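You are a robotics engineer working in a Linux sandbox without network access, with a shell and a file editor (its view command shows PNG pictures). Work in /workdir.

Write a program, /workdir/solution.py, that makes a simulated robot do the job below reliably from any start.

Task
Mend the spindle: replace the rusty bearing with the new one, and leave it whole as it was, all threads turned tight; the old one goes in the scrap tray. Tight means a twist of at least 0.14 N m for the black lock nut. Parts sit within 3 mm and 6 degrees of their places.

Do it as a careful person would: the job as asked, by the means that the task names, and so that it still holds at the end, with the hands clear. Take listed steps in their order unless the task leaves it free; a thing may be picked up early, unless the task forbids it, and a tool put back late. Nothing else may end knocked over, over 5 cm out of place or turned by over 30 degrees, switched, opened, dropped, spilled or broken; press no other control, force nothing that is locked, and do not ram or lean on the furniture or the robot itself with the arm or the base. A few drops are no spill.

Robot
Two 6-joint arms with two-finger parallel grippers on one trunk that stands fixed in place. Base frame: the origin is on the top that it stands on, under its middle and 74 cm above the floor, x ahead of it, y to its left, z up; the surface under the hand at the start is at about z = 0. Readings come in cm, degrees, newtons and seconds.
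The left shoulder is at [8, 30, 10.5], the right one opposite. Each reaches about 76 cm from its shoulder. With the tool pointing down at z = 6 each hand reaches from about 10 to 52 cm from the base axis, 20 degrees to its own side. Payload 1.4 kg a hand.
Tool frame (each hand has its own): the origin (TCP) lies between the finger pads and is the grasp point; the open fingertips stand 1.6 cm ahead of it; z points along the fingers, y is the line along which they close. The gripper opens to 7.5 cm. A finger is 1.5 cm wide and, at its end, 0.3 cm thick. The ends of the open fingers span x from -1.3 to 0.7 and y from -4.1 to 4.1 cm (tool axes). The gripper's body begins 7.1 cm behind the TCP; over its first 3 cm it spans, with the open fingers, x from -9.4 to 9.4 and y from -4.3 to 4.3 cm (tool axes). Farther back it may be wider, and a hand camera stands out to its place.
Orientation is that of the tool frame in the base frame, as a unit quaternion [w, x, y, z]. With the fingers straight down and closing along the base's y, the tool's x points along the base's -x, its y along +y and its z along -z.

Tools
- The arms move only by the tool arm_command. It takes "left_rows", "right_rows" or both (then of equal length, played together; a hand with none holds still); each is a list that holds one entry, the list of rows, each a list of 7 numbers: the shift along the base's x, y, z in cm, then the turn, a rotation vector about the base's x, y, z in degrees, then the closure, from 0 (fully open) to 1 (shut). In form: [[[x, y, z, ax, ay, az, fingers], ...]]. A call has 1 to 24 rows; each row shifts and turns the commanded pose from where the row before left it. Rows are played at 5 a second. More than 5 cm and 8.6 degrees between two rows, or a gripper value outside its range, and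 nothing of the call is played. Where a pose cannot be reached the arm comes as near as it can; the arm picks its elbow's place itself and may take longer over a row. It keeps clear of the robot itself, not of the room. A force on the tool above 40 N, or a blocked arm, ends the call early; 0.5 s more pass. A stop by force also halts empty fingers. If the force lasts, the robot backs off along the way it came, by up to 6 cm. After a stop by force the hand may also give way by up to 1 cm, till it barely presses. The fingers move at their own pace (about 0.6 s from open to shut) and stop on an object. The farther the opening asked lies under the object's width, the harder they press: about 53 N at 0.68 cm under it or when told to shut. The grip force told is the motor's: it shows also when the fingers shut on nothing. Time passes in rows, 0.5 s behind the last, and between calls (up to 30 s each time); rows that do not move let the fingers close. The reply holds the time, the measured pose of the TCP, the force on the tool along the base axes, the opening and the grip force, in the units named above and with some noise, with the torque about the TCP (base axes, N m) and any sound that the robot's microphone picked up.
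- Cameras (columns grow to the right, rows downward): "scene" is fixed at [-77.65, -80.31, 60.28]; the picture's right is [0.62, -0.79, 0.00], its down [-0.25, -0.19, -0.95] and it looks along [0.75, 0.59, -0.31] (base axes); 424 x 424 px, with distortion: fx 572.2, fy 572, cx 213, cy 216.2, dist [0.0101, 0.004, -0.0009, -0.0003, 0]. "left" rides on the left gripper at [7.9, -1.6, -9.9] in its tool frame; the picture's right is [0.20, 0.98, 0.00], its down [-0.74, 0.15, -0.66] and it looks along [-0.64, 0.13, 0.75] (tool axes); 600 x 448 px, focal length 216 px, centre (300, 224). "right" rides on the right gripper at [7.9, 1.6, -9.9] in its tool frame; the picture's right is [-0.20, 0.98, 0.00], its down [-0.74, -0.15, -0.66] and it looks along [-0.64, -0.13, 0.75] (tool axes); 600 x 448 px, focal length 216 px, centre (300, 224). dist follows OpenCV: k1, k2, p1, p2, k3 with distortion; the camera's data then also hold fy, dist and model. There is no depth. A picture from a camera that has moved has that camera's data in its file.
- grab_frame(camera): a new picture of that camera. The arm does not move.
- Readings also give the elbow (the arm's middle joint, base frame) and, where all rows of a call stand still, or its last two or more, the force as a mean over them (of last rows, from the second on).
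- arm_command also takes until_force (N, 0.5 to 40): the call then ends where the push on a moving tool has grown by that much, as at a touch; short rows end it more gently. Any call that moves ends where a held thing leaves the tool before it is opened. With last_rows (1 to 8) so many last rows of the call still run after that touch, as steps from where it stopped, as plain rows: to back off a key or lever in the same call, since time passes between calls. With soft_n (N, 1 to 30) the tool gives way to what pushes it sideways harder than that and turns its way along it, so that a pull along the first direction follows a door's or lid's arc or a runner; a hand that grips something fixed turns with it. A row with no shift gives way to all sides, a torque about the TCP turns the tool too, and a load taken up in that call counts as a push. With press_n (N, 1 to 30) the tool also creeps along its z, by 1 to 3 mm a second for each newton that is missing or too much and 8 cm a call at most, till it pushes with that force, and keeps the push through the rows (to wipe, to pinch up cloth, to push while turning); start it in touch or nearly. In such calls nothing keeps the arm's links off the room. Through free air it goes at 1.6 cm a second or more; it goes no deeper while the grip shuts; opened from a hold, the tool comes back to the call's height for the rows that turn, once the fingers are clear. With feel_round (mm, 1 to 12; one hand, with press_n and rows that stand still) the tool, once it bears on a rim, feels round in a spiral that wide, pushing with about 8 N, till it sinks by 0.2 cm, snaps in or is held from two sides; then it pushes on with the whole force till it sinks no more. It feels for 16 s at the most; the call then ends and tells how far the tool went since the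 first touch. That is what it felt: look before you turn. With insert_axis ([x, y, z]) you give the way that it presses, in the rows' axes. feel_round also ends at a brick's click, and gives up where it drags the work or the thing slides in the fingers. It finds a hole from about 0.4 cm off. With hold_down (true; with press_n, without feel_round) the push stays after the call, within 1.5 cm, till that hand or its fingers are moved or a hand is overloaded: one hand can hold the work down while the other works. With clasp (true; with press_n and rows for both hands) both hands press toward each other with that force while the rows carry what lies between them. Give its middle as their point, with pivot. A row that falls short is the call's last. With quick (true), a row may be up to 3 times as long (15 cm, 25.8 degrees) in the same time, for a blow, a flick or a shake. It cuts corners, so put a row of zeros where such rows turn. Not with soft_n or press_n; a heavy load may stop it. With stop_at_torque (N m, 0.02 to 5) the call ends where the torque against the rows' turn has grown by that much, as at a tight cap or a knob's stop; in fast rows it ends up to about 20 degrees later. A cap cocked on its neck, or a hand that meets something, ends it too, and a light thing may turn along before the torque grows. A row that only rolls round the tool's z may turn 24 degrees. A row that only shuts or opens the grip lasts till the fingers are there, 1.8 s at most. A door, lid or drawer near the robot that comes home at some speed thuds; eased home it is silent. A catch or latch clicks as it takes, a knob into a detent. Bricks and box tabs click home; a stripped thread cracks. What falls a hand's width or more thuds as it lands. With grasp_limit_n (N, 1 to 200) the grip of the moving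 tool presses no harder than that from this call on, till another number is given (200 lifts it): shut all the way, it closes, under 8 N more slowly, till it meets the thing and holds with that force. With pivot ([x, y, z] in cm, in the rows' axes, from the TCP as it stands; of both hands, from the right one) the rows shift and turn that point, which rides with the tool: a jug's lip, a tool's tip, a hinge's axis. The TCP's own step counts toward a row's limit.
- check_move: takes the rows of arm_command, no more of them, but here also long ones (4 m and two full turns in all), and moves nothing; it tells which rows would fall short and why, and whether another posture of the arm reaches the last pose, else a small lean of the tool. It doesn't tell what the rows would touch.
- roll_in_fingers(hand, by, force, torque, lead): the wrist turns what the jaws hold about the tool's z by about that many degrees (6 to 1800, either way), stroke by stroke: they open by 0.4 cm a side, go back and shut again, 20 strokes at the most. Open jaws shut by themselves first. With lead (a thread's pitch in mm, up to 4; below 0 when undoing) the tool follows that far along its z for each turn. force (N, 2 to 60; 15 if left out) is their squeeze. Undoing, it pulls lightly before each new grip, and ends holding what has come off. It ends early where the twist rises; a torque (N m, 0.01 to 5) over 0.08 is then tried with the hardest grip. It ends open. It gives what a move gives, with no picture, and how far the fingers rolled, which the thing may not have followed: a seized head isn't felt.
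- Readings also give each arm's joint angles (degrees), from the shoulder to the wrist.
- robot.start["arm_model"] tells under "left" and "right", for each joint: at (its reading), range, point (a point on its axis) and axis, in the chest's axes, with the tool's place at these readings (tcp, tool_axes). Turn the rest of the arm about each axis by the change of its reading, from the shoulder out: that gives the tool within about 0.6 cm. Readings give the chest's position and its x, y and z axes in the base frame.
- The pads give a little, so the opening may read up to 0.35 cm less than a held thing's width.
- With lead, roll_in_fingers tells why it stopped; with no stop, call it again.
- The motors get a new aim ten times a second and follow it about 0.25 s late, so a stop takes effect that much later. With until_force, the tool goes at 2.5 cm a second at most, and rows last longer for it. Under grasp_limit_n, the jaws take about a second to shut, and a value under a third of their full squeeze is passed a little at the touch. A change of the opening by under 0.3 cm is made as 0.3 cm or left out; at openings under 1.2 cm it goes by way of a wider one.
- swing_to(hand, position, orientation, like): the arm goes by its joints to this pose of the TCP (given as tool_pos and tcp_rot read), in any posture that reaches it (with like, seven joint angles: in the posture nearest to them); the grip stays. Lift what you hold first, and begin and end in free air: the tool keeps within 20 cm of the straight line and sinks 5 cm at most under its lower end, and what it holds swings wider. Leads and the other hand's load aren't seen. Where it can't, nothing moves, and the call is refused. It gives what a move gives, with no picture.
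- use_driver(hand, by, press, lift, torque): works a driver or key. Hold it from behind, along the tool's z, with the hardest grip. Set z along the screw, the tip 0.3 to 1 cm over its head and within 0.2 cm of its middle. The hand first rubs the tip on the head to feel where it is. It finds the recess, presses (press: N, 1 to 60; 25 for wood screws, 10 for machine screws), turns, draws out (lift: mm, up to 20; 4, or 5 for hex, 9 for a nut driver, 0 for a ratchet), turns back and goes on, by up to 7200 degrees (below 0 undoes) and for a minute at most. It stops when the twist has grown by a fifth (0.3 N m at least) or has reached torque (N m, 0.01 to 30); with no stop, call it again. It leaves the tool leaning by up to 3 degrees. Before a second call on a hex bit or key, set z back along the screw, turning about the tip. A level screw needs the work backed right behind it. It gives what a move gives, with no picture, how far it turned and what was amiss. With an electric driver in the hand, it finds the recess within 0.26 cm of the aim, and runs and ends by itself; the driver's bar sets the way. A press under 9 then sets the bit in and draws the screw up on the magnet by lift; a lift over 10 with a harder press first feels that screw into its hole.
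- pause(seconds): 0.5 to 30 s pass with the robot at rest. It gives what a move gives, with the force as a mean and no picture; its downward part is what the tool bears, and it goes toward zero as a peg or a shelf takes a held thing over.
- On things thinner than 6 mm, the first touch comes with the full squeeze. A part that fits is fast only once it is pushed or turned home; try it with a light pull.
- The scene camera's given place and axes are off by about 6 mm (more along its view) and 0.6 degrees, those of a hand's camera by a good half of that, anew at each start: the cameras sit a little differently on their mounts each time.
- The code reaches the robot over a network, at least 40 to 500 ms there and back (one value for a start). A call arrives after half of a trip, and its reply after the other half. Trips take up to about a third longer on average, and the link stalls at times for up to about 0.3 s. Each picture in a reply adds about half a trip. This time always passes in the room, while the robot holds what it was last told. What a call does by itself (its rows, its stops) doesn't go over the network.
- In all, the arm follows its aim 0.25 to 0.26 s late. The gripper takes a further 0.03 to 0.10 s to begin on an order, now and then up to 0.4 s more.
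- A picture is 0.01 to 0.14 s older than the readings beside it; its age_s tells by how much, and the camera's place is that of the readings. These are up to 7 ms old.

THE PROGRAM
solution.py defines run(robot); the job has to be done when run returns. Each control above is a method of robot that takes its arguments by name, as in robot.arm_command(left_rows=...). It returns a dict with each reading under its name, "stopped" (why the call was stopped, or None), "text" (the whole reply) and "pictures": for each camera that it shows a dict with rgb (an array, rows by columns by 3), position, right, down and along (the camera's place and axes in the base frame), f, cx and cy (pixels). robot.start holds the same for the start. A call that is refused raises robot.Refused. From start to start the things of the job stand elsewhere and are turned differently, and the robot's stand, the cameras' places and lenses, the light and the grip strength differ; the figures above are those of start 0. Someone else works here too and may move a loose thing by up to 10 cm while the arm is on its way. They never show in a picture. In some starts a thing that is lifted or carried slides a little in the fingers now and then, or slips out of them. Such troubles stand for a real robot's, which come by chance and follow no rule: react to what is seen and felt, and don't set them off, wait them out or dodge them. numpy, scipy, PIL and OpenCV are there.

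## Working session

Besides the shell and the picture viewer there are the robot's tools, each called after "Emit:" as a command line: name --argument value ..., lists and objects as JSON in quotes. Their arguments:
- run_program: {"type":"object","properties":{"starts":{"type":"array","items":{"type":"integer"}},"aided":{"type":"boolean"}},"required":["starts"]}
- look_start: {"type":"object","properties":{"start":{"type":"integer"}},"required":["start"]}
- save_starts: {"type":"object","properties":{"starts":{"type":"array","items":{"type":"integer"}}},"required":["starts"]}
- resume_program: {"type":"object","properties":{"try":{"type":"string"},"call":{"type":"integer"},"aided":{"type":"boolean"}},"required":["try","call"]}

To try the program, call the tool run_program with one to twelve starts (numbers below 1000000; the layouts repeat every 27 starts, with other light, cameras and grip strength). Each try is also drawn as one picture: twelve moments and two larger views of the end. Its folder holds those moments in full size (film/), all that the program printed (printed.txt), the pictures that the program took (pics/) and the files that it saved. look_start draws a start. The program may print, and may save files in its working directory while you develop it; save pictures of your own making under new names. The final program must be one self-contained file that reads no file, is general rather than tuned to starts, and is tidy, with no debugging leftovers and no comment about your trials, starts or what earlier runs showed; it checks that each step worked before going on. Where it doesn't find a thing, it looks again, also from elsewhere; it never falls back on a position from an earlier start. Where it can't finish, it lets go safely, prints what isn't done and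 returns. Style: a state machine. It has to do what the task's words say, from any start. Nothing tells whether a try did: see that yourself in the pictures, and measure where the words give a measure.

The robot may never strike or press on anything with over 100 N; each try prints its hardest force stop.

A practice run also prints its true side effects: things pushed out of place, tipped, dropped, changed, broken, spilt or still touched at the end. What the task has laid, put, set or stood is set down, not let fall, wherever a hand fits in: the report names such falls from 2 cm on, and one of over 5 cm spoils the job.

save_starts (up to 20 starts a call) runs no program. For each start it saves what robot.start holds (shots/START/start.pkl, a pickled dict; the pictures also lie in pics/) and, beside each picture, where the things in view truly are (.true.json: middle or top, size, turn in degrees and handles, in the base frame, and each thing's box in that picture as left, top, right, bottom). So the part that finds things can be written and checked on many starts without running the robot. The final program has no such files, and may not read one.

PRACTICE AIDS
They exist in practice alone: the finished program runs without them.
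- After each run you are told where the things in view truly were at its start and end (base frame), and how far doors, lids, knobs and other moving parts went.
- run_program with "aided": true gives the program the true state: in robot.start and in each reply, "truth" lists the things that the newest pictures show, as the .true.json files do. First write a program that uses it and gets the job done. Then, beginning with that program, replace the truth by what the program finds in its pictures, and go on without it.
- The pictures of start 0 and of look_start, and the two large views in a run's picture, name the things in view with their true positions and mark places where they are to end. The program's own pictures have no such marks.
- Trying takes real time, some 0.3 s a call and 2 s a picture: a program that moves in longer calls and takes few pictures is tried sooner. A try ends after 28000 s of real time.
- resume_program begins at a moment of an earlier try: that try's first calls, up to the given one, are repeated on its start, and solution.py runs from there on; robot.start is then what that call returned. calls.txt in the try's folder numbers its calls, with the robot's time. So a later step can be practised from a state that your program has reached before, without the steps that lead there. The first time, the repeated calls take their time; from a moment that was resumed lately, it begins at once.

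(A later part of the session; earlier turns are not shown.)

```bash
cd /workdir && cat src/d_arm.py src/e_bench.py
```

```text
# -------------------------------------------------------------------------------------- arms

class Trouble(Exception):
    """A step did not go as planned."""


class Calibration:
    """Kalman filter over the spindle's place (x, y, yaw) and each arm's joint errors.

    Each arm has six lasting errors and six passing ones (play and sag) that fade as the joints move.
    """

    LASTING = np.array([1.6, 1.0, 1.2, 2.2, 1.7, 2.2])
    PASSING = np.array([.2, .15, .2, .25, .25, .25])

    def __init__(self):
        self.restart(np.zeros(3))

    def restart(self, place):
        """Forgets everything but a guess of the spindle's place."""
        self.x = np.r_[place, np.zeros(24)]
        self.P = np.diag(np.r_[3., 3., 10., np.tile(np.r_[self.LASTING, self.PASSING], 2)] ** 2)

    @staticmethod
    def first(hand):
        return 3 if hand == "left" else 15

    def joint_errors(self, hand, x=None):
        first = self.first(hand)
        return (self.x if x is None else x)[first:first + 12].reshape(2, 6).sum(0)

    def spindle(self, x=None):
        x = self.x if x is None else x
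        return Pose([x[0], x[1], 0], turn([0, 0, x[2]]))

    def joints_moved(self, hand, change):
        index = self.first(hand) + 6 + np.arange(6)
        kept = np.exp(-np.abs(change) / np.array([1., 8., 8., 8., 1., 1.]) - .02)
        self.x[index] *= kept
        self.P[index] *= kept[:, None]
        self.P[:, index] *= kept
        self.P[index, index] += (1 - kept ** 2) * self.PASSING ** 2

    def spread(self, J):
        """The covariance of a camera's pose that changes with the state as J tells."""
        return J @ self.P @ J.T + np.diag([.02] * 3 + [.05] * 3) ** 2

    def absorb(self, observed, prior, fit):
        """Takes over a fit of the pose observed(x) that began from zero with the covariance prior."""
        inverse, x = np.linalg.inv, self.x
        firmness, pull = inverse(fit.covariance) - inverse(prior), inverse(fit.covariance) @ fit.x
        for _ in range(3):
            J = jacobian(observed, x)
            before = self.spread(J)
            after, gain = inverse(inverse(before) + firmness), self.P @ J.T @ inverse(before)
            x = self.x + gain @ after @ (pull - firmness @ (observed(x) + J @ (self.x - x)))
        self.x, self.P = x, self.P - gain @ (before - after) @ gain.T
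        self.P = (self.P + self.P.T) / 2


class Load(namedtuple("Load", "part pose")):
    """A part in the fingers, with the pose of its middle in the tool frame."""

    @property
    def pitch(self):
        """The tool's lean at which the part is level."""
        return np.degrees(np.arctan2(-self.pose.R[0, 2], -self.pose.R[2, 2]))


class Arm:
    """One arm with its gripper and camera. Poses are true ones, as far as the calibration knows."""

    OPEN = 7.5
    TRAIL = np.array([.25, .52, .55, .63, .48, .43])     # how far the joints trail their commands
    HIGH = 19.3                                          # the height at which a held part clears the shaft
    NEAR = (17., 21.)                                    # the reaches between which the arm swings round

    def __init__(self, robot, hand, calibration):
        self.robot, self.hand, self.calibration = robot, hand, calibration
        self.chain = Chain(robot.start, hand)
        self.side = np.sign(self.chain.base[1])
        self.q = self.chain.home.copy()
        self.take_readings(robot.start)
        self.command, self.opening, self.load = self.q.copy(), self.width, None
        self.mount = self.chain.tool.inverse() @ Picture(robot.start["pictures"][hand]).told_pose
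        self.mount_known = False
        self.calibrate_mount(Picture(robot.start["pictures"][hand]))

    # where it is

    def take_readings(self, reply):
        w, x, y, z = reply[self.hand + "_tcp_rot"]
        read = Pose(reply[self.hand + "_tool_pos"], Rotation.from_quat([x, y, z, w]).as_matrix())
        joints = np.delete(np.array(reply[self.hand + "_joint angles"], float), 2)
        q = self.chain.inverse(read, joints)
        q = joints if q is None else q
        self.calibration.joints_moved(self.hand, q - self.q)
        self.q, self.torque = q, reply[self.hand + "_ft_torque"][2]
        self.width, self.squeeze = reply[self.hand + "_gripper_width"], reply[self.hand + "_finger_force"]

    def pose_at(self, q, x=None):
        return self.chain.forward(q + self.calibration.joint_errors(self.hand, x))

    @property
    def pose(self):
        return self.pose_at(self.q)

    @property
    def load_place(self):
        """Where the middle of the held part's underside is."""
        return (self.pose @ self.load.pose).apply(-UP * self.load.part.height / 2)

    def bearing(self, point):
        return bearing_of(point - self.chain.base)

    def reach(self, point):
        return span(point, self.chain.base)

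    def swivel(self):
        """How far the tool is turned about the vertical from facing away from the arm's base."""
        pose = self.pose
        return (bearing_of(pose.R[:, 1]) - 90 - self.bearing(pose.p) + 180) % 360 - 180

    # poses

    def point(self, reach, bearing, z):
        return self.chain.base + turn(UP * bearing) @ [reach, 0, z]

    def facing(self, point, pitch, swivel=0):
        """The tool at a point, leaning away from the arm's base, or swivelled from there."""
        return Pose(point, pointing_down(self.bearing(point) + swivel, pitch))

    def gripping(self, place, gap, pitch, swivel=0):
        """The tool round a ring that lies at a place, with the fingertips by gap above it."""
        R = self.facing(place, pitch, swivel).R
        lowest = min((R @ FINGER[corner])[2] for corner in ("outer_tip", "far_tip"))
        return Pose(place - at_height(R @ [.01 * pitch - .15, 0, 1.45], lowest - gap), R)

    def placing(self, place, swivel=0):
        """The tool such that the held part lies level at a place."""
        R = self.facing(place, self.load.pitch, swivel).R
        return Pose(place + UP * self.load.part.height / 2 - R @ self.load.pose.p, R)

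    def joints_for(self, pose, near=None):
        """The joint readings at which the tool truly has this pose, or None."""
        errors = self.calibration.joint_errors(self.hand)
        if near is None:
            near = self.chain.home * [1, 0, 0, 0, 0, 0] + [0, 0, 100, 60, 90, 0]
            near[0] += (self.bearing(pose.p) - self.bearing(self.chain.tool.p)) * self.chain.axes[0][2]
        q = self.chain.inverse(pose, near + errors)
        return None if q is None else q - errors

    def joints_toward(self, pose, q):
        """The same, but where the wrist cannot bend far enough, the tool leans outward instead."""
        across, most = turn(UP * self.bearing(pose.p))[:, 1], self.chain.limits[3, 1] - 1
        for _ in range(8):
            q = self.joints_for(pose, q)
            if q is None or q[3] < most:
                break
            pose = pose.plus(np.r_[0, 0, 0, (most - .2 - q[3]) * across])
        if q is None or self.chain.margin(q) < -4:
            raise Trouble("a pose is out of the %s arm's reach" % self.hand)
        return q

    def route(self, stops):
        """Joint waypoints through some poses: straight in height and reach, round about the arm's base."""
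        sector = lambda bearing: Pose(self.chain.base, turn(UP * bearing))
        waypoints, q, last = [], self.q, self.pose
        for goal in stops:
            a, b = self.bearing(last.p), self.bearing(goal.p)
            start = sector(a).inverse() @ last
            step = (sector(b).inverse() @ goal).minus(start)
            count = max(np.linalg.norm(step[:3]) / 1.5, np.linalg.norm(step[3:]) / 10, abs(b - a) / 6)
            for share in np.linspace(0, 1, int(count) + 2)[1:]:
                q = self.joints_toward(sector(a + share * (b - a)) @ start.plus(share * step), q)
                waypoints.append(q)
            last = goal
        return waypoints

    def stops_to(self, goal):
        """The way to a pose above everything on the bench: up, in, round, out and down."""
        def raised(pose, farthest=np.inf):
            reach = np.clip(self.reach(pose.p), self.NEAR[0], farthest)
            return Pose(self.point(reach, self.bearing(pose.p), max(pose.p[2], self.HIGH)), pose.R)

        start = self.pose
        if span(start.p, goal.p) < 3 and min(start.p[2], goal.p[2]) > 3.5:
            return [goal]
        ends = [[pose.shifted(UP * np.clip(self.HIGH - pose.p[2], 0, 3)), raised(pose)] for pose in (start, goal)]
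        swings = abs(self.bearing(start.p) - self.bearing(goal.p)) > 15
        middle = [raised(pose, self.NEAR[1]) for pose in (start, goal) if swings]
        return ends[0] + middle + ends[1][::-1] + [goal]

    def can_reach(self, goal, spare):
        """Whether the tool can come down to a pose, with so much to spare, and not meet the robot itself."""
        q = self.joints_for(goal)
        if q is None or self.chain.margin(q) < 2 or q[2] < 25:
            return False
        beyond = goal.shifted(-.5 * UP - spare * unit(at_height(goal.p - self.chain.base, 0)))
        try:
            path = self.route(self.stops_to(goal.shifted(3 * UP)) + [beyond])
        except Trouble:
            return False
        rows = self.rows([path[int(i)] for i in np.linspace(0, len(path) - 1, 20)], split=False)
        return "fall short" not in self.robot.check_move(**{self.hand + "_rows": [rows]})["text"]

    # moves

    def rows(self, path, split=True, longest=1):
        """The rows that take the commanded pose through the joint commands of a path."""
        poses, rows = [self.chain.forward(q) for q in [self.command] + list(path)], []
        for a, b in zip(poses, poses[1:]):
            step = b.minus(a)
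            count = 1 + split * int(max(np.linalg.norm(step[:3]) / 4.9, np.linalg.norm(step[3:]) / 8.5) / longest)
            rows += [[*map(float, step / count), float(np.clip(1 - self.opening / self.OPEN, 0, 1))]] * count
        return rows

    def play(self, path, rest=1, **options):
        """Sends the joint commands of a path. Tells whether all of it was played."""
        path = list(path) or [self.command]
        rows = self.rows(path + path[-1:] * rest, longest=3 if options.get("quick") else 1)
        for first in range(0, len(rows), 24):
            reply = self.robot.arm_command(**{self.hand + "_rows": [rows[first:first + 24]]}, **options)
            self.take_readings(reply)
            if reply["stopped"] or "out of reach" in reply["text"]:
                self.command = self.abreast(path) if "row's line" in reply["text"] else self.q.copy()
                return False
        self.command = path[-1]
        return True

    def abreast(self, path):
        """The command on a nearly straight path that is as far along it as the tool has got."""
        commands = np.array([self.command] + path)
        points = np.array([self.chain.forward(q).p for q in commands])
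        ahead = np.maximum.accumulate((points - self.chain.forward(self.q).p) @ (points[-1] - points[0]))
        return np.array([np.interp(0, ahead, joint) for joint in commands.T])

    def leading(self, waypoints):
        """The commands under which the joints, with their friction, pass through the waypoints."""
        commands, last, lead = [], self.q, np.clip(self.command - self.q, -2 * self.TRAIL, 2 * self.TRAIL)
        for q in waypoints:
            way = np.where(np.abs(q - last) > .07, np.sign(q - last), 0)
            usual = (way * lead < .6 * self.TRAIL) | (np.abs(q - self.q) > 6)
            lead = np.where((way != 0) & usual, way * self.TRAIL * .9, lead)
            commands.append(np.clip(q + lead, self.chain.limits[:, 0] + .1, self.chain.limits[:, 1] - .1))
            last = np.where(way != 0, q, last)
        return commands

    def paced(self, commands, pace):
        """The same way in rows of about pace cm, shorter at both ends."""
        commands = np.array([self.command] + commands)
        poses = [self.chain.forward(q) for q in commands]
        steps = np.array([b.minus(a) for a, b in zip(poses, poses[1:])])
        lengths = np.maximum(np.linalg.norm(steps[:, :3], axis=1) / pace, np.linalg.norm(steps[:, 3:], axis=1) / 7.5)
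        marks = np.r_[0, np.cumsum(lengths + 1e-6)]
        ramp = np.minimum(*(np.arange(1, int(marks[-1]) + 4)[::way] / 3 for way in (1, -1))).clip(None, 1)
        times = np.cumsum(ramp) * marks[-1] / ramp.sum()
        return list(np.array([np.interp(times, marks, joint) for joint in commands.T]).T)

    def slide(self, *stops, pace=2., **options):
        """Moves through some poses. Tells whether it got to the last one."""
        return self.play(self.paced(self.leading(self.route(stops)), pace), **options)

    def travel(self, goal):
        if not self.slide(*self.stops_to(goal), pace=3.2):
            raise Trouble("the %s arm was stopped on its way" % self.hand)
        self.command = self.q + np.clip(self.command - self.q, -1.7 * self.TRAIL, 1.7 * self.TRAIL)

    def settle(self, goal, aside=.1, upward=.15, tries=4):
        """Nudges the joints till the tool stands at a pose, within so much aside and upward."""
        for _ in range(tries):
            if span(goal.p, self.pose.p) < aside and abs(goal.p[2] - self.pose.p[2]) < upward:
                break
            self.play(self.leading(self.route([goal])))

    def twist(self, point, swivel, climb=0., step=22., **options):
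        """Turns the upright tool about a point to a swivel. The fingers first take their new opening."""
        start = self.swivel()
        shares = np.linspace(0, 1, int(abs(swivel - start) / step) + 2)[1:]
        waypoints, q = [], self.q
        for share in shares:
            q = self.joints_toward(self.facing(point + UP * share * climb, 0, start + share * (swivel - start)), q)
            waypoints.append(q)
        return self.play([self.command] + self.leading(waypoints), quick=True, **options)

    # fingers

    def set_opening(self, width):
        """Opens or shuts the fingers, and gives them more time if they are late."""
        self.opening = min(width, self.OPEN)
        self.play([], rest=2)
        if abs(self.width - self.opening) > .4 and self.squeeze < 30:
            self.play([], rest=2)

    def spans(self, part):
        """Whether the fingers rest on something as wide as this part."""
        return -.62 < self.width - 2 * part.radius < .05

    def grip(self, part, place):
        """Shuts the fingers firmly on a part that lies at a place."""
        self.set_opening(2 * part.radius - 1.1)
        if not self.spans(part):
            self.set_opening(2 * part.radius + 1.4)
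            raise Trouble("the fingers missed the " + part.name)
        pose = self.pose
        level = Pose(place + UP * part.height / 2, turn(UP * (bearing_of(pose.R[:, 1]) - 90)))
        held = pose.inverse() @ level
        self.load = Load(part, Pose(held.p * [1, 0, 1], held.R))

    def release(self, width):
        """Takes the push off and opens the fingers."""
        self.play([self.q + np.clip(self.command - self.q, -.7 * self.TRAIL, .7 * self.TRAIL)], rest=0)
        self.load = None
        self.set_opening(width)

    # camera

    def look(self):
        data = self.robot.grab_frame(camera=self.hand)["pictures"][self.hand]
        if not self.mount_known and not self.load:
            self.calibrate_mount(Picture(data))
        return View(data, self.pose @ self.mount, self.mount, self.width, self.load)

    def calibrate_mount(self, picture):
        """Finds how the camera truly sits on the gripper from the fingers' outline."""
        for begin in sorted(lattice(*[within(1.7, .4)] * 3, [0], [0], [0]), key=np.linalg.norm):
            fit = fit_edges(picture, Fingers(self.width), lambda x: self.mount.plus(x).inverse(), np.zeros(6),
                            np.eye(6) * .35 ** 2, edges=(6, 4, 3, 2, 1.5, 1, 1), begin=begin)
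            if fit.support > .8:
                self.mount, self.mount_known = self.mount.plus(fit.x), True
                return

    def locate_spindle(self, view, solid):
        """Fits the spindle in the newest view and updates the calibration. Gives the support, or 0 for no match."""
        calibration = self.calibration
        seen_from = lambda x: calibration.spindle(x).inverse() @ self.pose_at(self.q, x) @ self.mount
        expected = seen_from(calibration.x)
        observed = lambda x: seen_from(x).minus(expected)
        prior = calibration.spread(jacobian(observed, calibration.x))
        rough = np.linalg.eigvalsh(prior[3:, 3:]).max() > 1
        prior *= 4 if rough else 1
        fit = view.fit_spindle(solid, lambda step: expected.plus(step).inverse(), prior, rough)
        if fit.count < 200 or fit.support < (.48 if rough else .33):
            return 0
        calibration.absorb(observed, prior, fit)
        view.camera = self.pose @ self.mount
        return fit.support

    def locate_load(self, view):
        """Finds how the held part now sits in the fingers. Tells whether it was seen."""
        part, solid = self.load.part, part_solid(self.load.part)
        frame = self.mount.inverse() @ self.load.pose
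        shifts, best, begin = lattice(within(1.2, .08), [-.08, 0, .08], within(.9, .08)), 0, None
        for tilt in within(36, 4):
            R = turn([0, tilt, 0])
            scores = view.rate(solid, frame @ Pose(R=R), shifts @ R, view.behind_fingers)
            scores -= .04 * np.linalg.norm(shifts, axis=1) + .002 * abs(tilt)
            if scores.max() > best:
                best, begin = scores.max(), np.r_[shifts[scores.argmax()], tilt]
        if best < .3:
            return False
        moved = lambda x: Pose(x[:3], turn([0, x[3], 0]))
        fit = fit_edges(view, solid, lambda x: frame @ moved(x), np.zeros(4), np.diag([.3, .08, .2, 4]) ** 2,
                        (), (2, 1.5, 1.2, 1, 1), view.behind_fingers, begin)
        if fit.support < .35:
            return False
        self.load = view.load = Load(part, self.load.pose @ moved(fit.x))
        return True


# ------------------------------------------------------------------------------------- bench

class Bench:
    """What is known of the bench: where it is bare, and where the tray and the loose parts lie."""

    CELL = .5

    def __init__(self, calibration):
        xs, ys = np.arange(-15, 60, self.CELL), np.arange(-70, 70, self.CELL)
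        self.calibration, self.cells = calibration, lattice(xs, ys, [0]).reshape(len(xs), len(ys), 3)
        self.bare = np.zeros(self.cells.shape[:2], bool)
        self.places, self.tray = {}, None

    def note(self, view):
        near = span(self.cells, view.camera.p) < 1.7 * view.camera.p[2]
        self.bare |= near & (view.evidence(self.cells, view.bench) > 0)

    def is_bare(self, view, place):
        """Whether a fresh view still shows nothing round a place."""
        around = span(self.cells, place) < 4
        self.bare[around] &= view.evidence(self.cells[around], view.bench) > -.2
        return self.bare[around].mean() > .97

    def spots(self, arm, pitch):
        """Places where this arm could lay a part down with the tool at some lean, the best first."""
        bare = cv2.medianBlur((self.bare | (arm.reach(self.cells) < 17)).astype(np.uint8), 3)
        allowed = np.ones(bare.shape, bool)
        for part, place in self.places.items():
            bare[span(self.cells, place) < part.radius + 3] = 1
            allowed &= span(self.cells, place) > 7.7
        room = cv2.distanceTransform(bare, cv2.DIST_L2, 5) * self.CELL
        spindle, reach = self.calibration.spindle().p, arm.reach(self.cells)
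        allowed &= (room > 4.5) & (reach > 17) & (reach < 36) & (span(self.cells, spindle) > 14)
        spots, room, reach = self.cells[allowed], room[allowed], reach[allowed]
        bearings = bearing_of((spots - arm.chain.base).T)
        room -= .15 * (25 - pitch)                   # the less the tool leans, the farther its body stands out
        cost = (.15 * np.abs(bearings - arm.bearing(spindle)) + 1.2 * np.abs(reach - 25) + 8 * (24 - reach).clip(0)
                + 4 * (11 - room).clip(0) + 10 * (7 - room).clip(0))
        chosen = []
        for spot in spots[np.argsort(cost)][:3000]:
            if all(span(spot, other) > 2.5 for other in chosen):
                chosen.append(spot)
        return chosen[:12]

    def clearance(self, pose, width, spared=None):
        """How far, sideways, a gripper at this pose keeps from all known things but the spared part."""
        spindle = self.calibration.spindle()
        blocks = [(spindle, PLATE[:2], 0, 1.5), (spindle, 0, 3.4, 4.3), (spindle, 0, 2.5, SHAFT_TOP + .7)]
        blocks += [(Pose(place), 0, part.radius, part.height) for part, place in self.places.items() if part != spared]
        if self.tray:
            blocks += [(self.tray @ Pose(TRAY * way), TRAY[:2] * (1 - np.abs(way[:2])), .3, TRAY[2])
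                       for way in ([1, 0, 0], [-1, 0, 0], [0, 1, 0], [0, -1, 0])]
        skin, gaps = pose.apply(Fingers(width).skin()), [np.inf]
        for frame, half, radius, top in blocks:
            points = frame.inverse().apply(skin)
            outside = (np.abs(points[points[:, 2] < top + .3, :2]) - half).clip(0)
            gaps += list(np.linalg.norm(outside, axis=1) - radius)
        return min(gaps)
```

```bash
cd /workdir && cat src/a_geometry.py src/b_shapes.py; cat dev/h.py
```

```text
"""Mend the spindle: strip it, scrap the rusty bearing, fit the new one and build it up again.

Lengths are in cm and angles in degrees. The arms' readings are not exact, so each hand camera is
located against the spindle, which calibrates that arm; parts are found by fitting their edges.
"""
from collections import Counter, namedtuple
from contextlib import suppress
from functools import cached_property
from itertools import cycle, product

import cv2
import numpy as np
from scipy.spatial import ConvexHull
from scipy.spatial.transform import Rotation

UP = np.array([0., 0., 1.])


# ---------------------------------------------------------------------------------- geometry

def turn(vector):
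    """Rotation matrix of a rotation vector in degrees."""
    return cv2.Rodrigues(np.radians(np.asarray(vector, float)))[0]


def turn_vector(matrix):
    return np.degrees(Rotation.from_matrix(matrix).as_rotvec())


def unit(v):
    return v / (np.linalg.norm(v, axis=-1, keepdims=True) + 1e-12)


def bearing_of(v):
    return np.degrees(np.arctan2(v[1], v[0]))


def span(a, b):
    """The distance between two points, seen from above."""
    return np.hypot(a[..., 0] - b[..., 0], a[..., 1] - b[..., 1])


def at_height(point, z):
    return np.array([point[0], point[1], z], float)


def lattice(*axes):
    return np.stack(np.meshgrid(*axes, indexing="ij"), -1).reshape(-1, len(axes)).astype(float)


def within(reach, step):
    return step * np.arange(-int(reach / step), int(reach / step) + 1)


def pointing_down(yaw, pitch):
    """Tool axes with the fingers down, leaning by pitch toward the direction yaw."""
    return turn([0, 0, yaw]) @ turn([0, -pitch, 0]) @ np.diag([-1., 1., -1.])


class Pose:
    """A frame: its origin p and its axes, the columns of R."""

    def __init__(self, p=(0, 0, 0), R=None):
        self.p = np.array(p, float)
        self.R = np.eye(3) if R is None else R

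    def __matmul__(self, other):
        return Pose(self.apply(other.p), self.R @ other.R)

    def apply(self, points):
        return np.asarray(points, float) @ self.R.T + self.p

    def inverse(self):
        return Pose(-self.R.T @ self.p, self.R.T)

    def shifted(self, shift):
        return Pose(self.p + shift, self.R)

    def plus(self, step):
        """Shifted by step[:3] and turned about its own origin by step[3:], in the outer axes."""
        return Pose(self.p + step[:3], turn(step[3:]) @ self.R)

    def minus(self, other):
        return np.r_[self.p - other.p, turn_vector(self.R @ other.R.T)]


def jacobian(function, x, step=1e-3):
    base = function(x)
    return np.array([(function(x + step * e) - base) / step for e in np.eye(len(x))]).T


class Chain:
    """Forward and inverse kinematics of one arm."""

    def __init__(self, start, hand):
        model = start["arm_model"][hand]
        chest = Pose(start["chest position"], np.array(start["chest axes"], float).T)
        used = np.linalg.norm(model["axis"], axis=1) > 0.5
        self.home = np.array(model["at"], float)[used]
        self.limits = np.array(model["range"], float)[used]
        self.points = chest.apply(np.array(model["point"])[used])
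        self.axes = unit(np.array(model["axis"])[used]) @ chest.R.T
        axes = Rotation.from_matrix(np.array(model["tool_axes"]).T).as_matrix()
        self.tool = chest @ Pose(model["tcp"], axes)
        self.base = self.points[0] * [1, 1, 0]

    def links(self, q):
        """The tool's pose, and a point on and the axis of each joint."""
        R, t, points, axes = np.eye(3), np.zeros(3), [], []
        for axis, point, angle in zip(self.axes, self.points, q - self.home):
            points.append(R @ point + t)
            axes.append(R @ axis)
            step = turn(axis * angle)
            t, R = t + R @ (point - step @ point), R @ step
        return Pose(t, R) @ self.tool, np.array(points), np.array(axes)

    def forward(self, q):
        return self.links(q)[0]

    def inverse(self, goal, q):
        """Joint angles for a pose, searched from q, or None."""
        for _ in range(50):
            pose, points, axes = self.links(q)
            error = goal.minus(pose) * [1, 1, 1, .3, .3, .3]
            if np.linalg.norm(error) < 1e-3:
                return q
            J = np.vstack([np.radians(np.cross(axes, pose.p - points).T), .3 * axes.T])
            step = J.T @ np.linalg.solve(J @ J.T + 1e-4 * np.eye(6), error)
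            q = q + step * min(1, 20 / np.abs(step).max())
        return None

    def margin(self, q):
        return np.minimum(q - self.limits[:, 0], self.limits[:, 1] - q).min()


# ------------------------------------------------------------------------------------ shapes

# seat: the height of its underside on the spindle. band: the radii between which its top face has its colour.
# gap: how far above its underside the fingertips hold it.
Part = namedtuple("Part", "name radius height seat bore colour band gap")
RUSTY = Part("rusty bearing", 2.35, 1.4, 7.2, 1.02, "black", (1.42, 1.98), .5)
NEW = Part("new bearing", 2.35, 1.4, 7.2, 1.02, "blue", (1.42, 1.98), .45)
SLEEVE = Part("spacer sleeve", 1.5, 1.4, 8.6, 1.04, "grey", (1.1, 1.45), .25)
RED = Part("red bearing", 2.1, 1.2, 10.0, 1.02, "red", (1.42, 1.73), .15)
FLINGER = Part("flinger ring", 2.5, 0.9, 11.2, 1.04, "black", (1.1, 2.45), .1)
PULLEY = Part("toothed pulley", 2.3, 1.6, 12.1, 1.04, "grey", (1.1, 2.25), .55)
COLLAR = Part("thrust collar", 1.6, 0.8, 13.7, 1.04, "brass", (1.1, 1.55), .15)
NUT = Part("lock nut", 1.88, 1.2, 14.6, 0.84, "black", (0.9, 1.8), .15)
MENDED = [NEW, SLEEVE, RED, FLINGER, PULLEY, COLLAR, NUT]
COLOURS = dict(bench=(78, 110, 100), blue=(29, 70, 140), red=(115, 32, 28), brass=(130, 115, 68),
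               black=(32, 34, 37), grey=(98, 110, 118))
SHAFT_STEP, SHAFT_TOP = 14.4, 16.0
THREAD_PITCH, THREAD_LENGTH = .15, .9
PLATE = np.array([5.2, 6.24, 1.07])              # half length, half width and height
TRAY, TRAY_FLOOR = np.array([5.5, 7., 3.]), .4

# Corners of one finger in the tool frame, y counted outward from its pad.
FINGER = dict(far_tip=(-.64, -.04, 1.41), tip=(.52, 0, 1.56), outer_tip=(.54, .26, 1.61), knee=(.54, .74, -1.13),
              shoulder=(.54, 2.32, -4.91), far_root=(-4.95, .2, -3.23))


def slab(p, d, low, high):
    """Where the lines p + t d lie between low and high."""
    d = np.where(np.abs(d) < 1e-9, 1e-9, d)
    a, b = (low - p) / d, (high - p) / d
    return np.minimum(a, b), np.maximum(a, b)


def circle_edge(x, y, z, radius, count):
    a = np.linspace(0, 2 * np.pi, count, endpoint=False)
    return (np.c_[x + radius * np.cos(a), y + radius * np.sin(a), 0 * a + z],
            np.c_[-np.sin(a), np.cos(a), 0 * a])


def line_edge(a, b, count, inset=0.1):
    a, b = np.array(a, float), np.array(b, float)
    return a + np.linspace(inset, 1 - inset, count)[:, None] * (b - a), np.tile(unit(b - a), (count, 1))


def joined(edges):
    return np.vstack([e[0] for e in edges]), np.vstack([e[1] for e in edges])


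class Solid:
    """Upright cylinders (x, y, radius, foot, top), perhaps on a plate, with circles on top faces."""

    def __init__(self, cylinders, plate=None, circles=()):
        self.cylinders, self.plate, self.circles = cylinders, plate, circles

    def edges(self, eye):
        """Points on the edges that can be seen from eye, and the edges' directions."""
        edges = [circle_edge(0, 0, z, radius, int(12 + 16 * radius)) for radius, z in self.circles]
        for x, y, radius, foot, top in self.cylinders:
            edges += [circle_edge(x, y, z, radius, int(6 + 20 * radius)) for z in (foot, top)]
            toward = np.arctan2(eye[1] - y, eye[0] - x)
            aside = np.arccos(min(1, radius / np.hypot(eye[0] - x, eye[1] - y)))
            for a in (toward - aside, toward + aside):
                u, v = x + radius * np.cos(a), y + radius * np.sin(a)
                edges.append(line_edge([u, v, foot], [u, v, top], int(1 + 2.5 * (top - foot)), 0.2))
        if self.plate is not None:
            corners = self.plate * np.array([[1, 1, 1], [-1, 1, 1], [-1, -1, 1], [1, -1, 1]])
            for a, b in zip(corners, np.roll(corners, 1, 0)):
                edges += [line_edge(a, b, 30, .04), line_edge(a * [1, 1, 0], b * [1, 1, 0], 30, .04),
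                          line_edge(a, a * [1, 1, 0], 3, .25)]
        points, directions = joined(edges)
        seen = ~self.blocks(points, eye)
        return points[seen], directions[seen]

    def blocks(self, points, eye, skin=0.03):
        """Which of the sight lines from eye to the points pass through the solid."""
        d, blocked = eye - points, np.zeros(len(points), bool)
        for x, y, radius, foot, top in self.cylinders:
            low, high = slab(points[:, 2], d[:, 2], foot + skin, top - skin)
            q = points[:, :2] - [x, y]
            a, b = (d[:, :2] ** 2).sum(1) + 1e-9, (q * d[:, :2]).sum(1)
            square = b * b - a * ((q ** 2).sum(1) - (radius - skin) ** 2)
            root = np.sqrt(np.maximum(square, 0))
            blocked |= (square > 0) & (np.maximum(low, (-b - root) / a).clip(0)
                                       < np.minimum(high, (root - b) / a).clip(None, 1))
        if self.plate is not None:
            low, high = slab(points, d, self.plate * [-1, -1, 0] + skin, self.plate - skin)
            blocked |= low.max(1).clip(0) < high.min(1).clip(None, 1)
        return blocked


def spindle_solid(stack, rise=0):
    """The spindle with some parts on it, the last of them by rise above its seat."""
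    cylinders = [(0, 0, 3.4, PLATE[2], 4.23), (0, 0, 2.5, 4.87, 5.76), (0, 0, 1.3, 5.76, 7.2)]
    cylinders += [(x, y, .45, PLATE[2], 1.47) for x in (-4.26, 4.26) for y in (-5.26, 5.26)]
    level = cylinders[2][4]
    for part in stack:
        foot = part.seat + (rise if part is stack[-1] else 0)
        level = foot + part.height
        cylinders.append((0, 0, part.radius, foot, level))
    if level < SHAFT_STEP:
        cylinders.append((0, 0, 1.0, level, SHAFT_STEP))
    if level > 15:
        return Solid(cylinders, PLATE, [(stack[-1].bore, level + .01)])
    return Solid(cylinders + [(0, 0, 0.8, max(level, SHAFT_STEP), SHAFT_TOP)], PLATE)


def spindle_probes():
    """Points well inside the spindle, and points a little outside it."""
    inside = np.vstack([lattice(*np.outer(PLATE[:2] - 1, [-1, 0, 1]), [1]), lattice([0], [0], range(3, 15))])
    rim = lattice(*np.outer(PLATE[:2] + 1.3, [-1, -.5, 0, .5, 1]), [.5])
    rim = rim[(np.abs(rim[:, :2]) > PLATE[:2]).any(1)]
    return inside, np.vstack([rim] + [circle_edge(0, 0, z, 4.5, 8)[0] for z in (9, 12)])


def part_solid(part):
    """A part about its own middle."""
    half = part.height / 2
    seal = [(radius, half) for radius in part.band] if part.band[0] > part.bore + .2 else []
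    return Solid([(0, 0, part.radius - .02, .03 - half, half - .03)], circles=[(part.bore, half - .02)] + seal)


class Fingers:
    """The two fingers at some opening, and the gripper's body, in the tool frame."""

    OUTLINE = [("far_tip", "far_root", 14), ("far_tip", "tip", 3), ("tip", "outer_tip", 2),
               ("outer_tip", "knee", 7), ("knee", "shoulder", 14)]
    HULLS = [ConvexHull([(x, y, z) for x, y, z in points] + [(x, 0, z) for x, y, z in points]).equations
             for points in ([(-.6, .3, 1.55), (.8, .4, 1.65), (.8, .85, -1.2), (-3.1, .85, -1.2)],
                            [(.8, .85, -1.2), (-3.1, .85, -1.2), (.9, 2.6, -5.), (2.6, 4., -7.), (-8., 4., -7.)])]
    BODY_Z = -6.3

    def __init__(self, width):
        self.half = width / 2

    def skin(self):
        """Points all over the fingers, the body and the wrist."""
        body = lattice(np.linspace(-9.4, 9.4, 13), np.linspace(-4.3, 4.3, 7), [-7.1])
        wrist = [circle_edge(0, 0, z, 5, 16)[0] for z in (-11, -14, -17, -20)]
        return np.vstack([self.edges()[0], body] + wrist)

    def edges(self, eye=None):
        place = lambda name, side: np.add(FINGER[name], [0, self.half, 0]) * [1, side, 1]
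        return joined([line_edge(place(a, side), place(b, side), count, max(.12, .8 / count))
                       for side in (1, -1) for a, b, count in self.OUTLINE])

    def blocks(self, points, eye):
        at_body = eye + (points - eye) * ((self.BODY_Z - eye[2]) / np.maximum(points[:, 2:] - eye[2], 1e-3))
        blocked = at_body[:, 0] < 3.2
        for side in (1, -1):
            p, e = (v * [1, side, 1] - [0, self.half, 0] for v in (points, eye))
            for planes in self.HULLS:
                start, slope = p @ planes[:, :3].T + planes[:, 3], (e - p) @ planes[:, :3].T
                t = -start / np.where(np.abs(slope) < 1e-9, 1e-9, slope)
                enter = np.where(slope < 0, t, 0).max(1).clip(0)
                blocked |= enter < np.where(slope >= 0, t, 1).min(1).clip(None, 1)
        return blocked

import pickle,builtins,time,zlib,traceback
np.set_printoptions(precision=2,suppress=True,linewidth=240)
_OUT=open('log.txt','w');LOG=[];G={}
def log(*a): builtins.print(*a,file=_OUT,flush=True)
def print(*a): log('!!!',*a);builtins.print(*a)
TN={'lock nut':'nut','thrust collar':'collar','toothed pulley':'pulley','flinger ring':'flinger','red bearing':'red bearing','spacer sleeve':'sleeve','rusty bearing':'rusty','new bearing':'new bearing'}
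PARTS={p.name:p for p in MENDED+[RUSTY]}
class Counted:
    def __init__(s,r,n=0): s._r=r;s.n=n;s.start=r.start;s.Refused=r.Refused;s.last=r.start;s.truth={};s.pics=0
    def __getattr__(s,k):
        if k.startswith('_'): raise AttributeError(k)
        def call(**g):
            s.n+=1;r=getattr(s._r,k)(**g)
            if k=='grab_frame':
                s.pics+=1;s.frame=r
                for t in r.get('truth') or []:
                    if 'centre' in t: s.truth[t['name']]=t
                if s.pics==1: log('frame keys',list(r))
            elif k!='check_move':
                s.last=r
                x=[l for l in r['text'].split('\n') if any(w in l for w in('reach','sound','heard','hears'))]
                if r['stopped'] or x: log('      STOP',s.n,r['stopped'],x)
            return r
        return call
def checkpoint(robot,job):
    class P(pickle.Pickler):
        def persistent_id(s,o):
            if isinstance(o,Counted): return 'robot'
            if isinstance(o,Part): return 'P:'+o.name
            if isinstance(o,type) and globals().get(o.__name__) is o and o.__module__ not in('scipy.spatial._qhull','scipy.spatial.transform._rotation','collections'): return o.__name__
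    cells=job.bench.cells;job.bench.cells=None;tr=job.troubles;job.troubles=None;job.__dict__.pop('retract',0);lo=job.lookouts;job.lookouts=None
    with open('ck_%d.pkl'%robot.n,'wb') as f: P(f).dump(job)
    job.bench.cells=cells;job.troubles=tr;job.lookouts=lo
def restore(robot,path):
    class U(pickle.Unpickler):
        def persistent_load(s,k): return robot if k=='robot' else PARTS[k[2:]] if k.startswith('P:') else globals()[k]
    robot.n=int(path.split('ck_')[1][:-4]);job=U(open(path,'rb')).load();job.bench.cells=Bench(None).cells;job.troubles=(Trouble,robot.Refused)
    return job
def wrap(cls,name,after=None,before=None):
    f=getattr(cls,name)
    def g(s,*a,**k):
        if before: before(s,*a,**k)
        r=f(s,*a,**k)
        if after: after(s,r,*a,**k)
        return r
    g.__name__=name;setattr(cls,name,g)
def where(a):
    S=a.calibration.spindle().p;r=a.robot.last;h=a.hand
    p=a.load_place if a.load else a.pose.p;near=span(p,S)<5
    return '%s%s %s lag %s F %s w %.2f/%.0f'%('load' if a.load else 'tcp','-S' if near else '',p-S*near,a.pose_at(a.command).p-a.pose.p,np.array(r[h+'_wrist_force']),a.width,r[h+'_finger_force'])
def true(robot,part):
    for t in robot.frame.get('truth') or []:
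        if TN[part.name] in t['name'] and 'centre' in t: return 'true %s tilt %s'%(np.array(t['centre'])-UP*part.height/2,t['tilt'])
    return ''
wrap(View,'is_in_tray',lambda v,r,p:log('   in_tray',r,p,v.evidence(circle_edge(*p[:2],1.1,3.45,40)[0],v.red).sum(),np.abs(v.evidence(circle_edge(*p[:2],1.1,3.45,40)[0],v.red)).sum()))
def state_in(j):
    r=j.arm.robot;log('==',sys._getframe(1).f_locals['name'],'call',r.n,'t',r.last['t'],j.arm.hand,[p.name.split()[0] for p in j.stack],'rise %.2f'%j.rise,'load',j.arm.load and j.arm.load.part.name,'cpu %.0f'%time.process_time())
import sys
for n in 'retract find_spindle calibrate find_tray find_part unscrew take_off park scrap pick put_on take_sideways tip_over screw tighten recover finish give_up'.split():
    def mk(n): return lambda j:log('==',n,'call',j.arm.robot.n,'t',j.arm.robot.last['t'],j.arm.hand,[p.name.split()[0] for p in j.stack],'rise %.2f'%j.rise,'load',j.arm.load and j.arm.load.part.name,'cpu %.0f'%time.process_time()) or G.update(state=n)
    wrap(Job,n,before=mk(n))
wrap(Job,'decide',before=lambda j:checkpoint(j.arm.robot,j))
def looked(a,v):
    r=a.robot;d=dict(r.frame['pictures'][a.hand]);d['rgb']=cv2.imencode('.png',np.ascontiguousarray(d['rgb']))[1]
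    j=G['job'];LOG.append(dict(n=r.n,state=G.get('state'),hand=a.hand,pic=d,truth=r.frame.get('truth'),view=v,w=a.width,q=a.q.copy(),stack=[p.name for p in j.stack],rise=j.rise))
    flush(1)
def flush(keep):
    while len(LOG)>keep:
        e=LOG.pop(0);v=e.pop('view');e.update(cam=(v.camera.p,v.camera.R),mount=(v.mount.p,v.mount.R),load=v.load and (v.load.part.name,v.load.pose.p,v.load.pose.R),x=getattr(v,'x',None) if getattr(v,'x',None) is not None else G['job'].calibration.x.copy())
        with open('views.pkl','ab') as f: pickle.dump(e,f)
wrap(Arm,'look',looked)
_fit=fit_edges
def fit_edges(*a,**k): G['fit']=_fit(*a,**k);return G['fit']
wrap(View,'fit_spindle',lambda v,r,*a:G.update(fit=r))
_rate=View.rate
def rate(s,*a,**k): r=_rate(s,*a,**k);G['rate']=max(G.get('rate',0),r.max());return r
View.rate=rate
def sc(): return 'rate %.2f'%G.pop('rate',0)
def ft(): return 'sup %.2f/%d'%(G['fit'].support,G['fit'].count)
def spindled(a,r,v,s): v.x=a.calibration.x.copy();log('   spindle',a.robot.n,r>0,ft(),G['fit'].x,'S',a.calibration.x[:3])
wrap(Arm,'locate_spindle',spindled)
wrap(Arm,'locate_load',lambda a,r,v:log('   held',a.robot.n,r,sc(),ft(),G['fit'].x,'p',a.load.pose.p,'pitch %.1f'%a.load.pitch,where(a),true(a.robot,a.load.part)))
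wrap(View,'match_part',lambda v,r,p,pl,reach,*a:(r is not None or not a) and log('   match',G['job'].arm.robot.n,p.name,r,'from',pl,sc(),ft(),true(G['job'].arm.robot,p)),lambda *a:G.pop('rate',0))
wrap(View,'find_tray',lambda v,r:r and log('   tray',r.p,'%.0f'%bearing_of(r.R[:,0]),ft(),G['job'].arm.robot.truth.get('scrap tray',{}).get('centre')))
wrap(Job,'height_on_shaft',lambda j,r,v,p,l:log('   shaft',j.arm.robot.n,p.name,None if r is None else r-j.spindle,sc(),true(j.arm.robot,p)))
wrap(Job,'plan',lambda j,r,a,o,*x:log('   plan',r and r[1:],'call',a.robot.n))
wrap(Job,'stroke',lambda j,r,*a,**k:log('   stroke','%.0f'%r[0],r[1],'rise %.2f'%j.rise,where(j.arm),'Tz',j.arm.robot.last[j.arm.hand+'_ft_torque'][2]))
wrap(Job,'feel_for_shaft',lambda j,r,x:log('   feel %.2f'%x,where(j.arm)))
wrap(Arm,'slide',lambda a,r,*s,**k:('until_force' in k or not r or k.get('pace')==.5) and log('   slide',a.robot.n,r,k.get('until_force'),'miss',a.pose.p-s[-1].p,where(a)))
wrap(Arm,'settle',lambda a,r,g,*x:log('   settle',a.robot.n,a.robot.n-G['n0'],'miss',a.pose.p-g.p),lambda a,*x:G.update(n0=a.robot.n))
wrap(Arm,'grip',lambda a,r,p,pl:log('   grip',p.name,'dw %.2f'%(a.width-2*p.radius),a.load.pose.p,'pitch %.1f'%a.load.pitch))
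wrap(Arm,'spans',lambda a,r,p:r or log('   spans',p.name,a.width))
wrap(Arm,'release',before=lambda a,w:log('   release',where(a),'lag6 %.1f'%(a.command[5]-a.q[5]),'Tz',a.robot.last[a.hand+'_ft_torque'][2]))
wrap(Arm,'calibrate_mount',lambda a,r,p:log('   mount',a.hand,a.mount_known))
RESUME=None
def run(robot):
    robot=Counted(robot)
    try:
        G['job']=job=restore(robot,RESUME) if RESUME else Job(robot)
        if RESUME: job.retract=job.decide
        job.run()
    except Exception: log(traceback.format_exc());raise
    finally:
        flush(0);log('END call',robot.n,'t',robot.last['t'],'pics',robot.pics,'cpu %.0f'%time.process_time())
```

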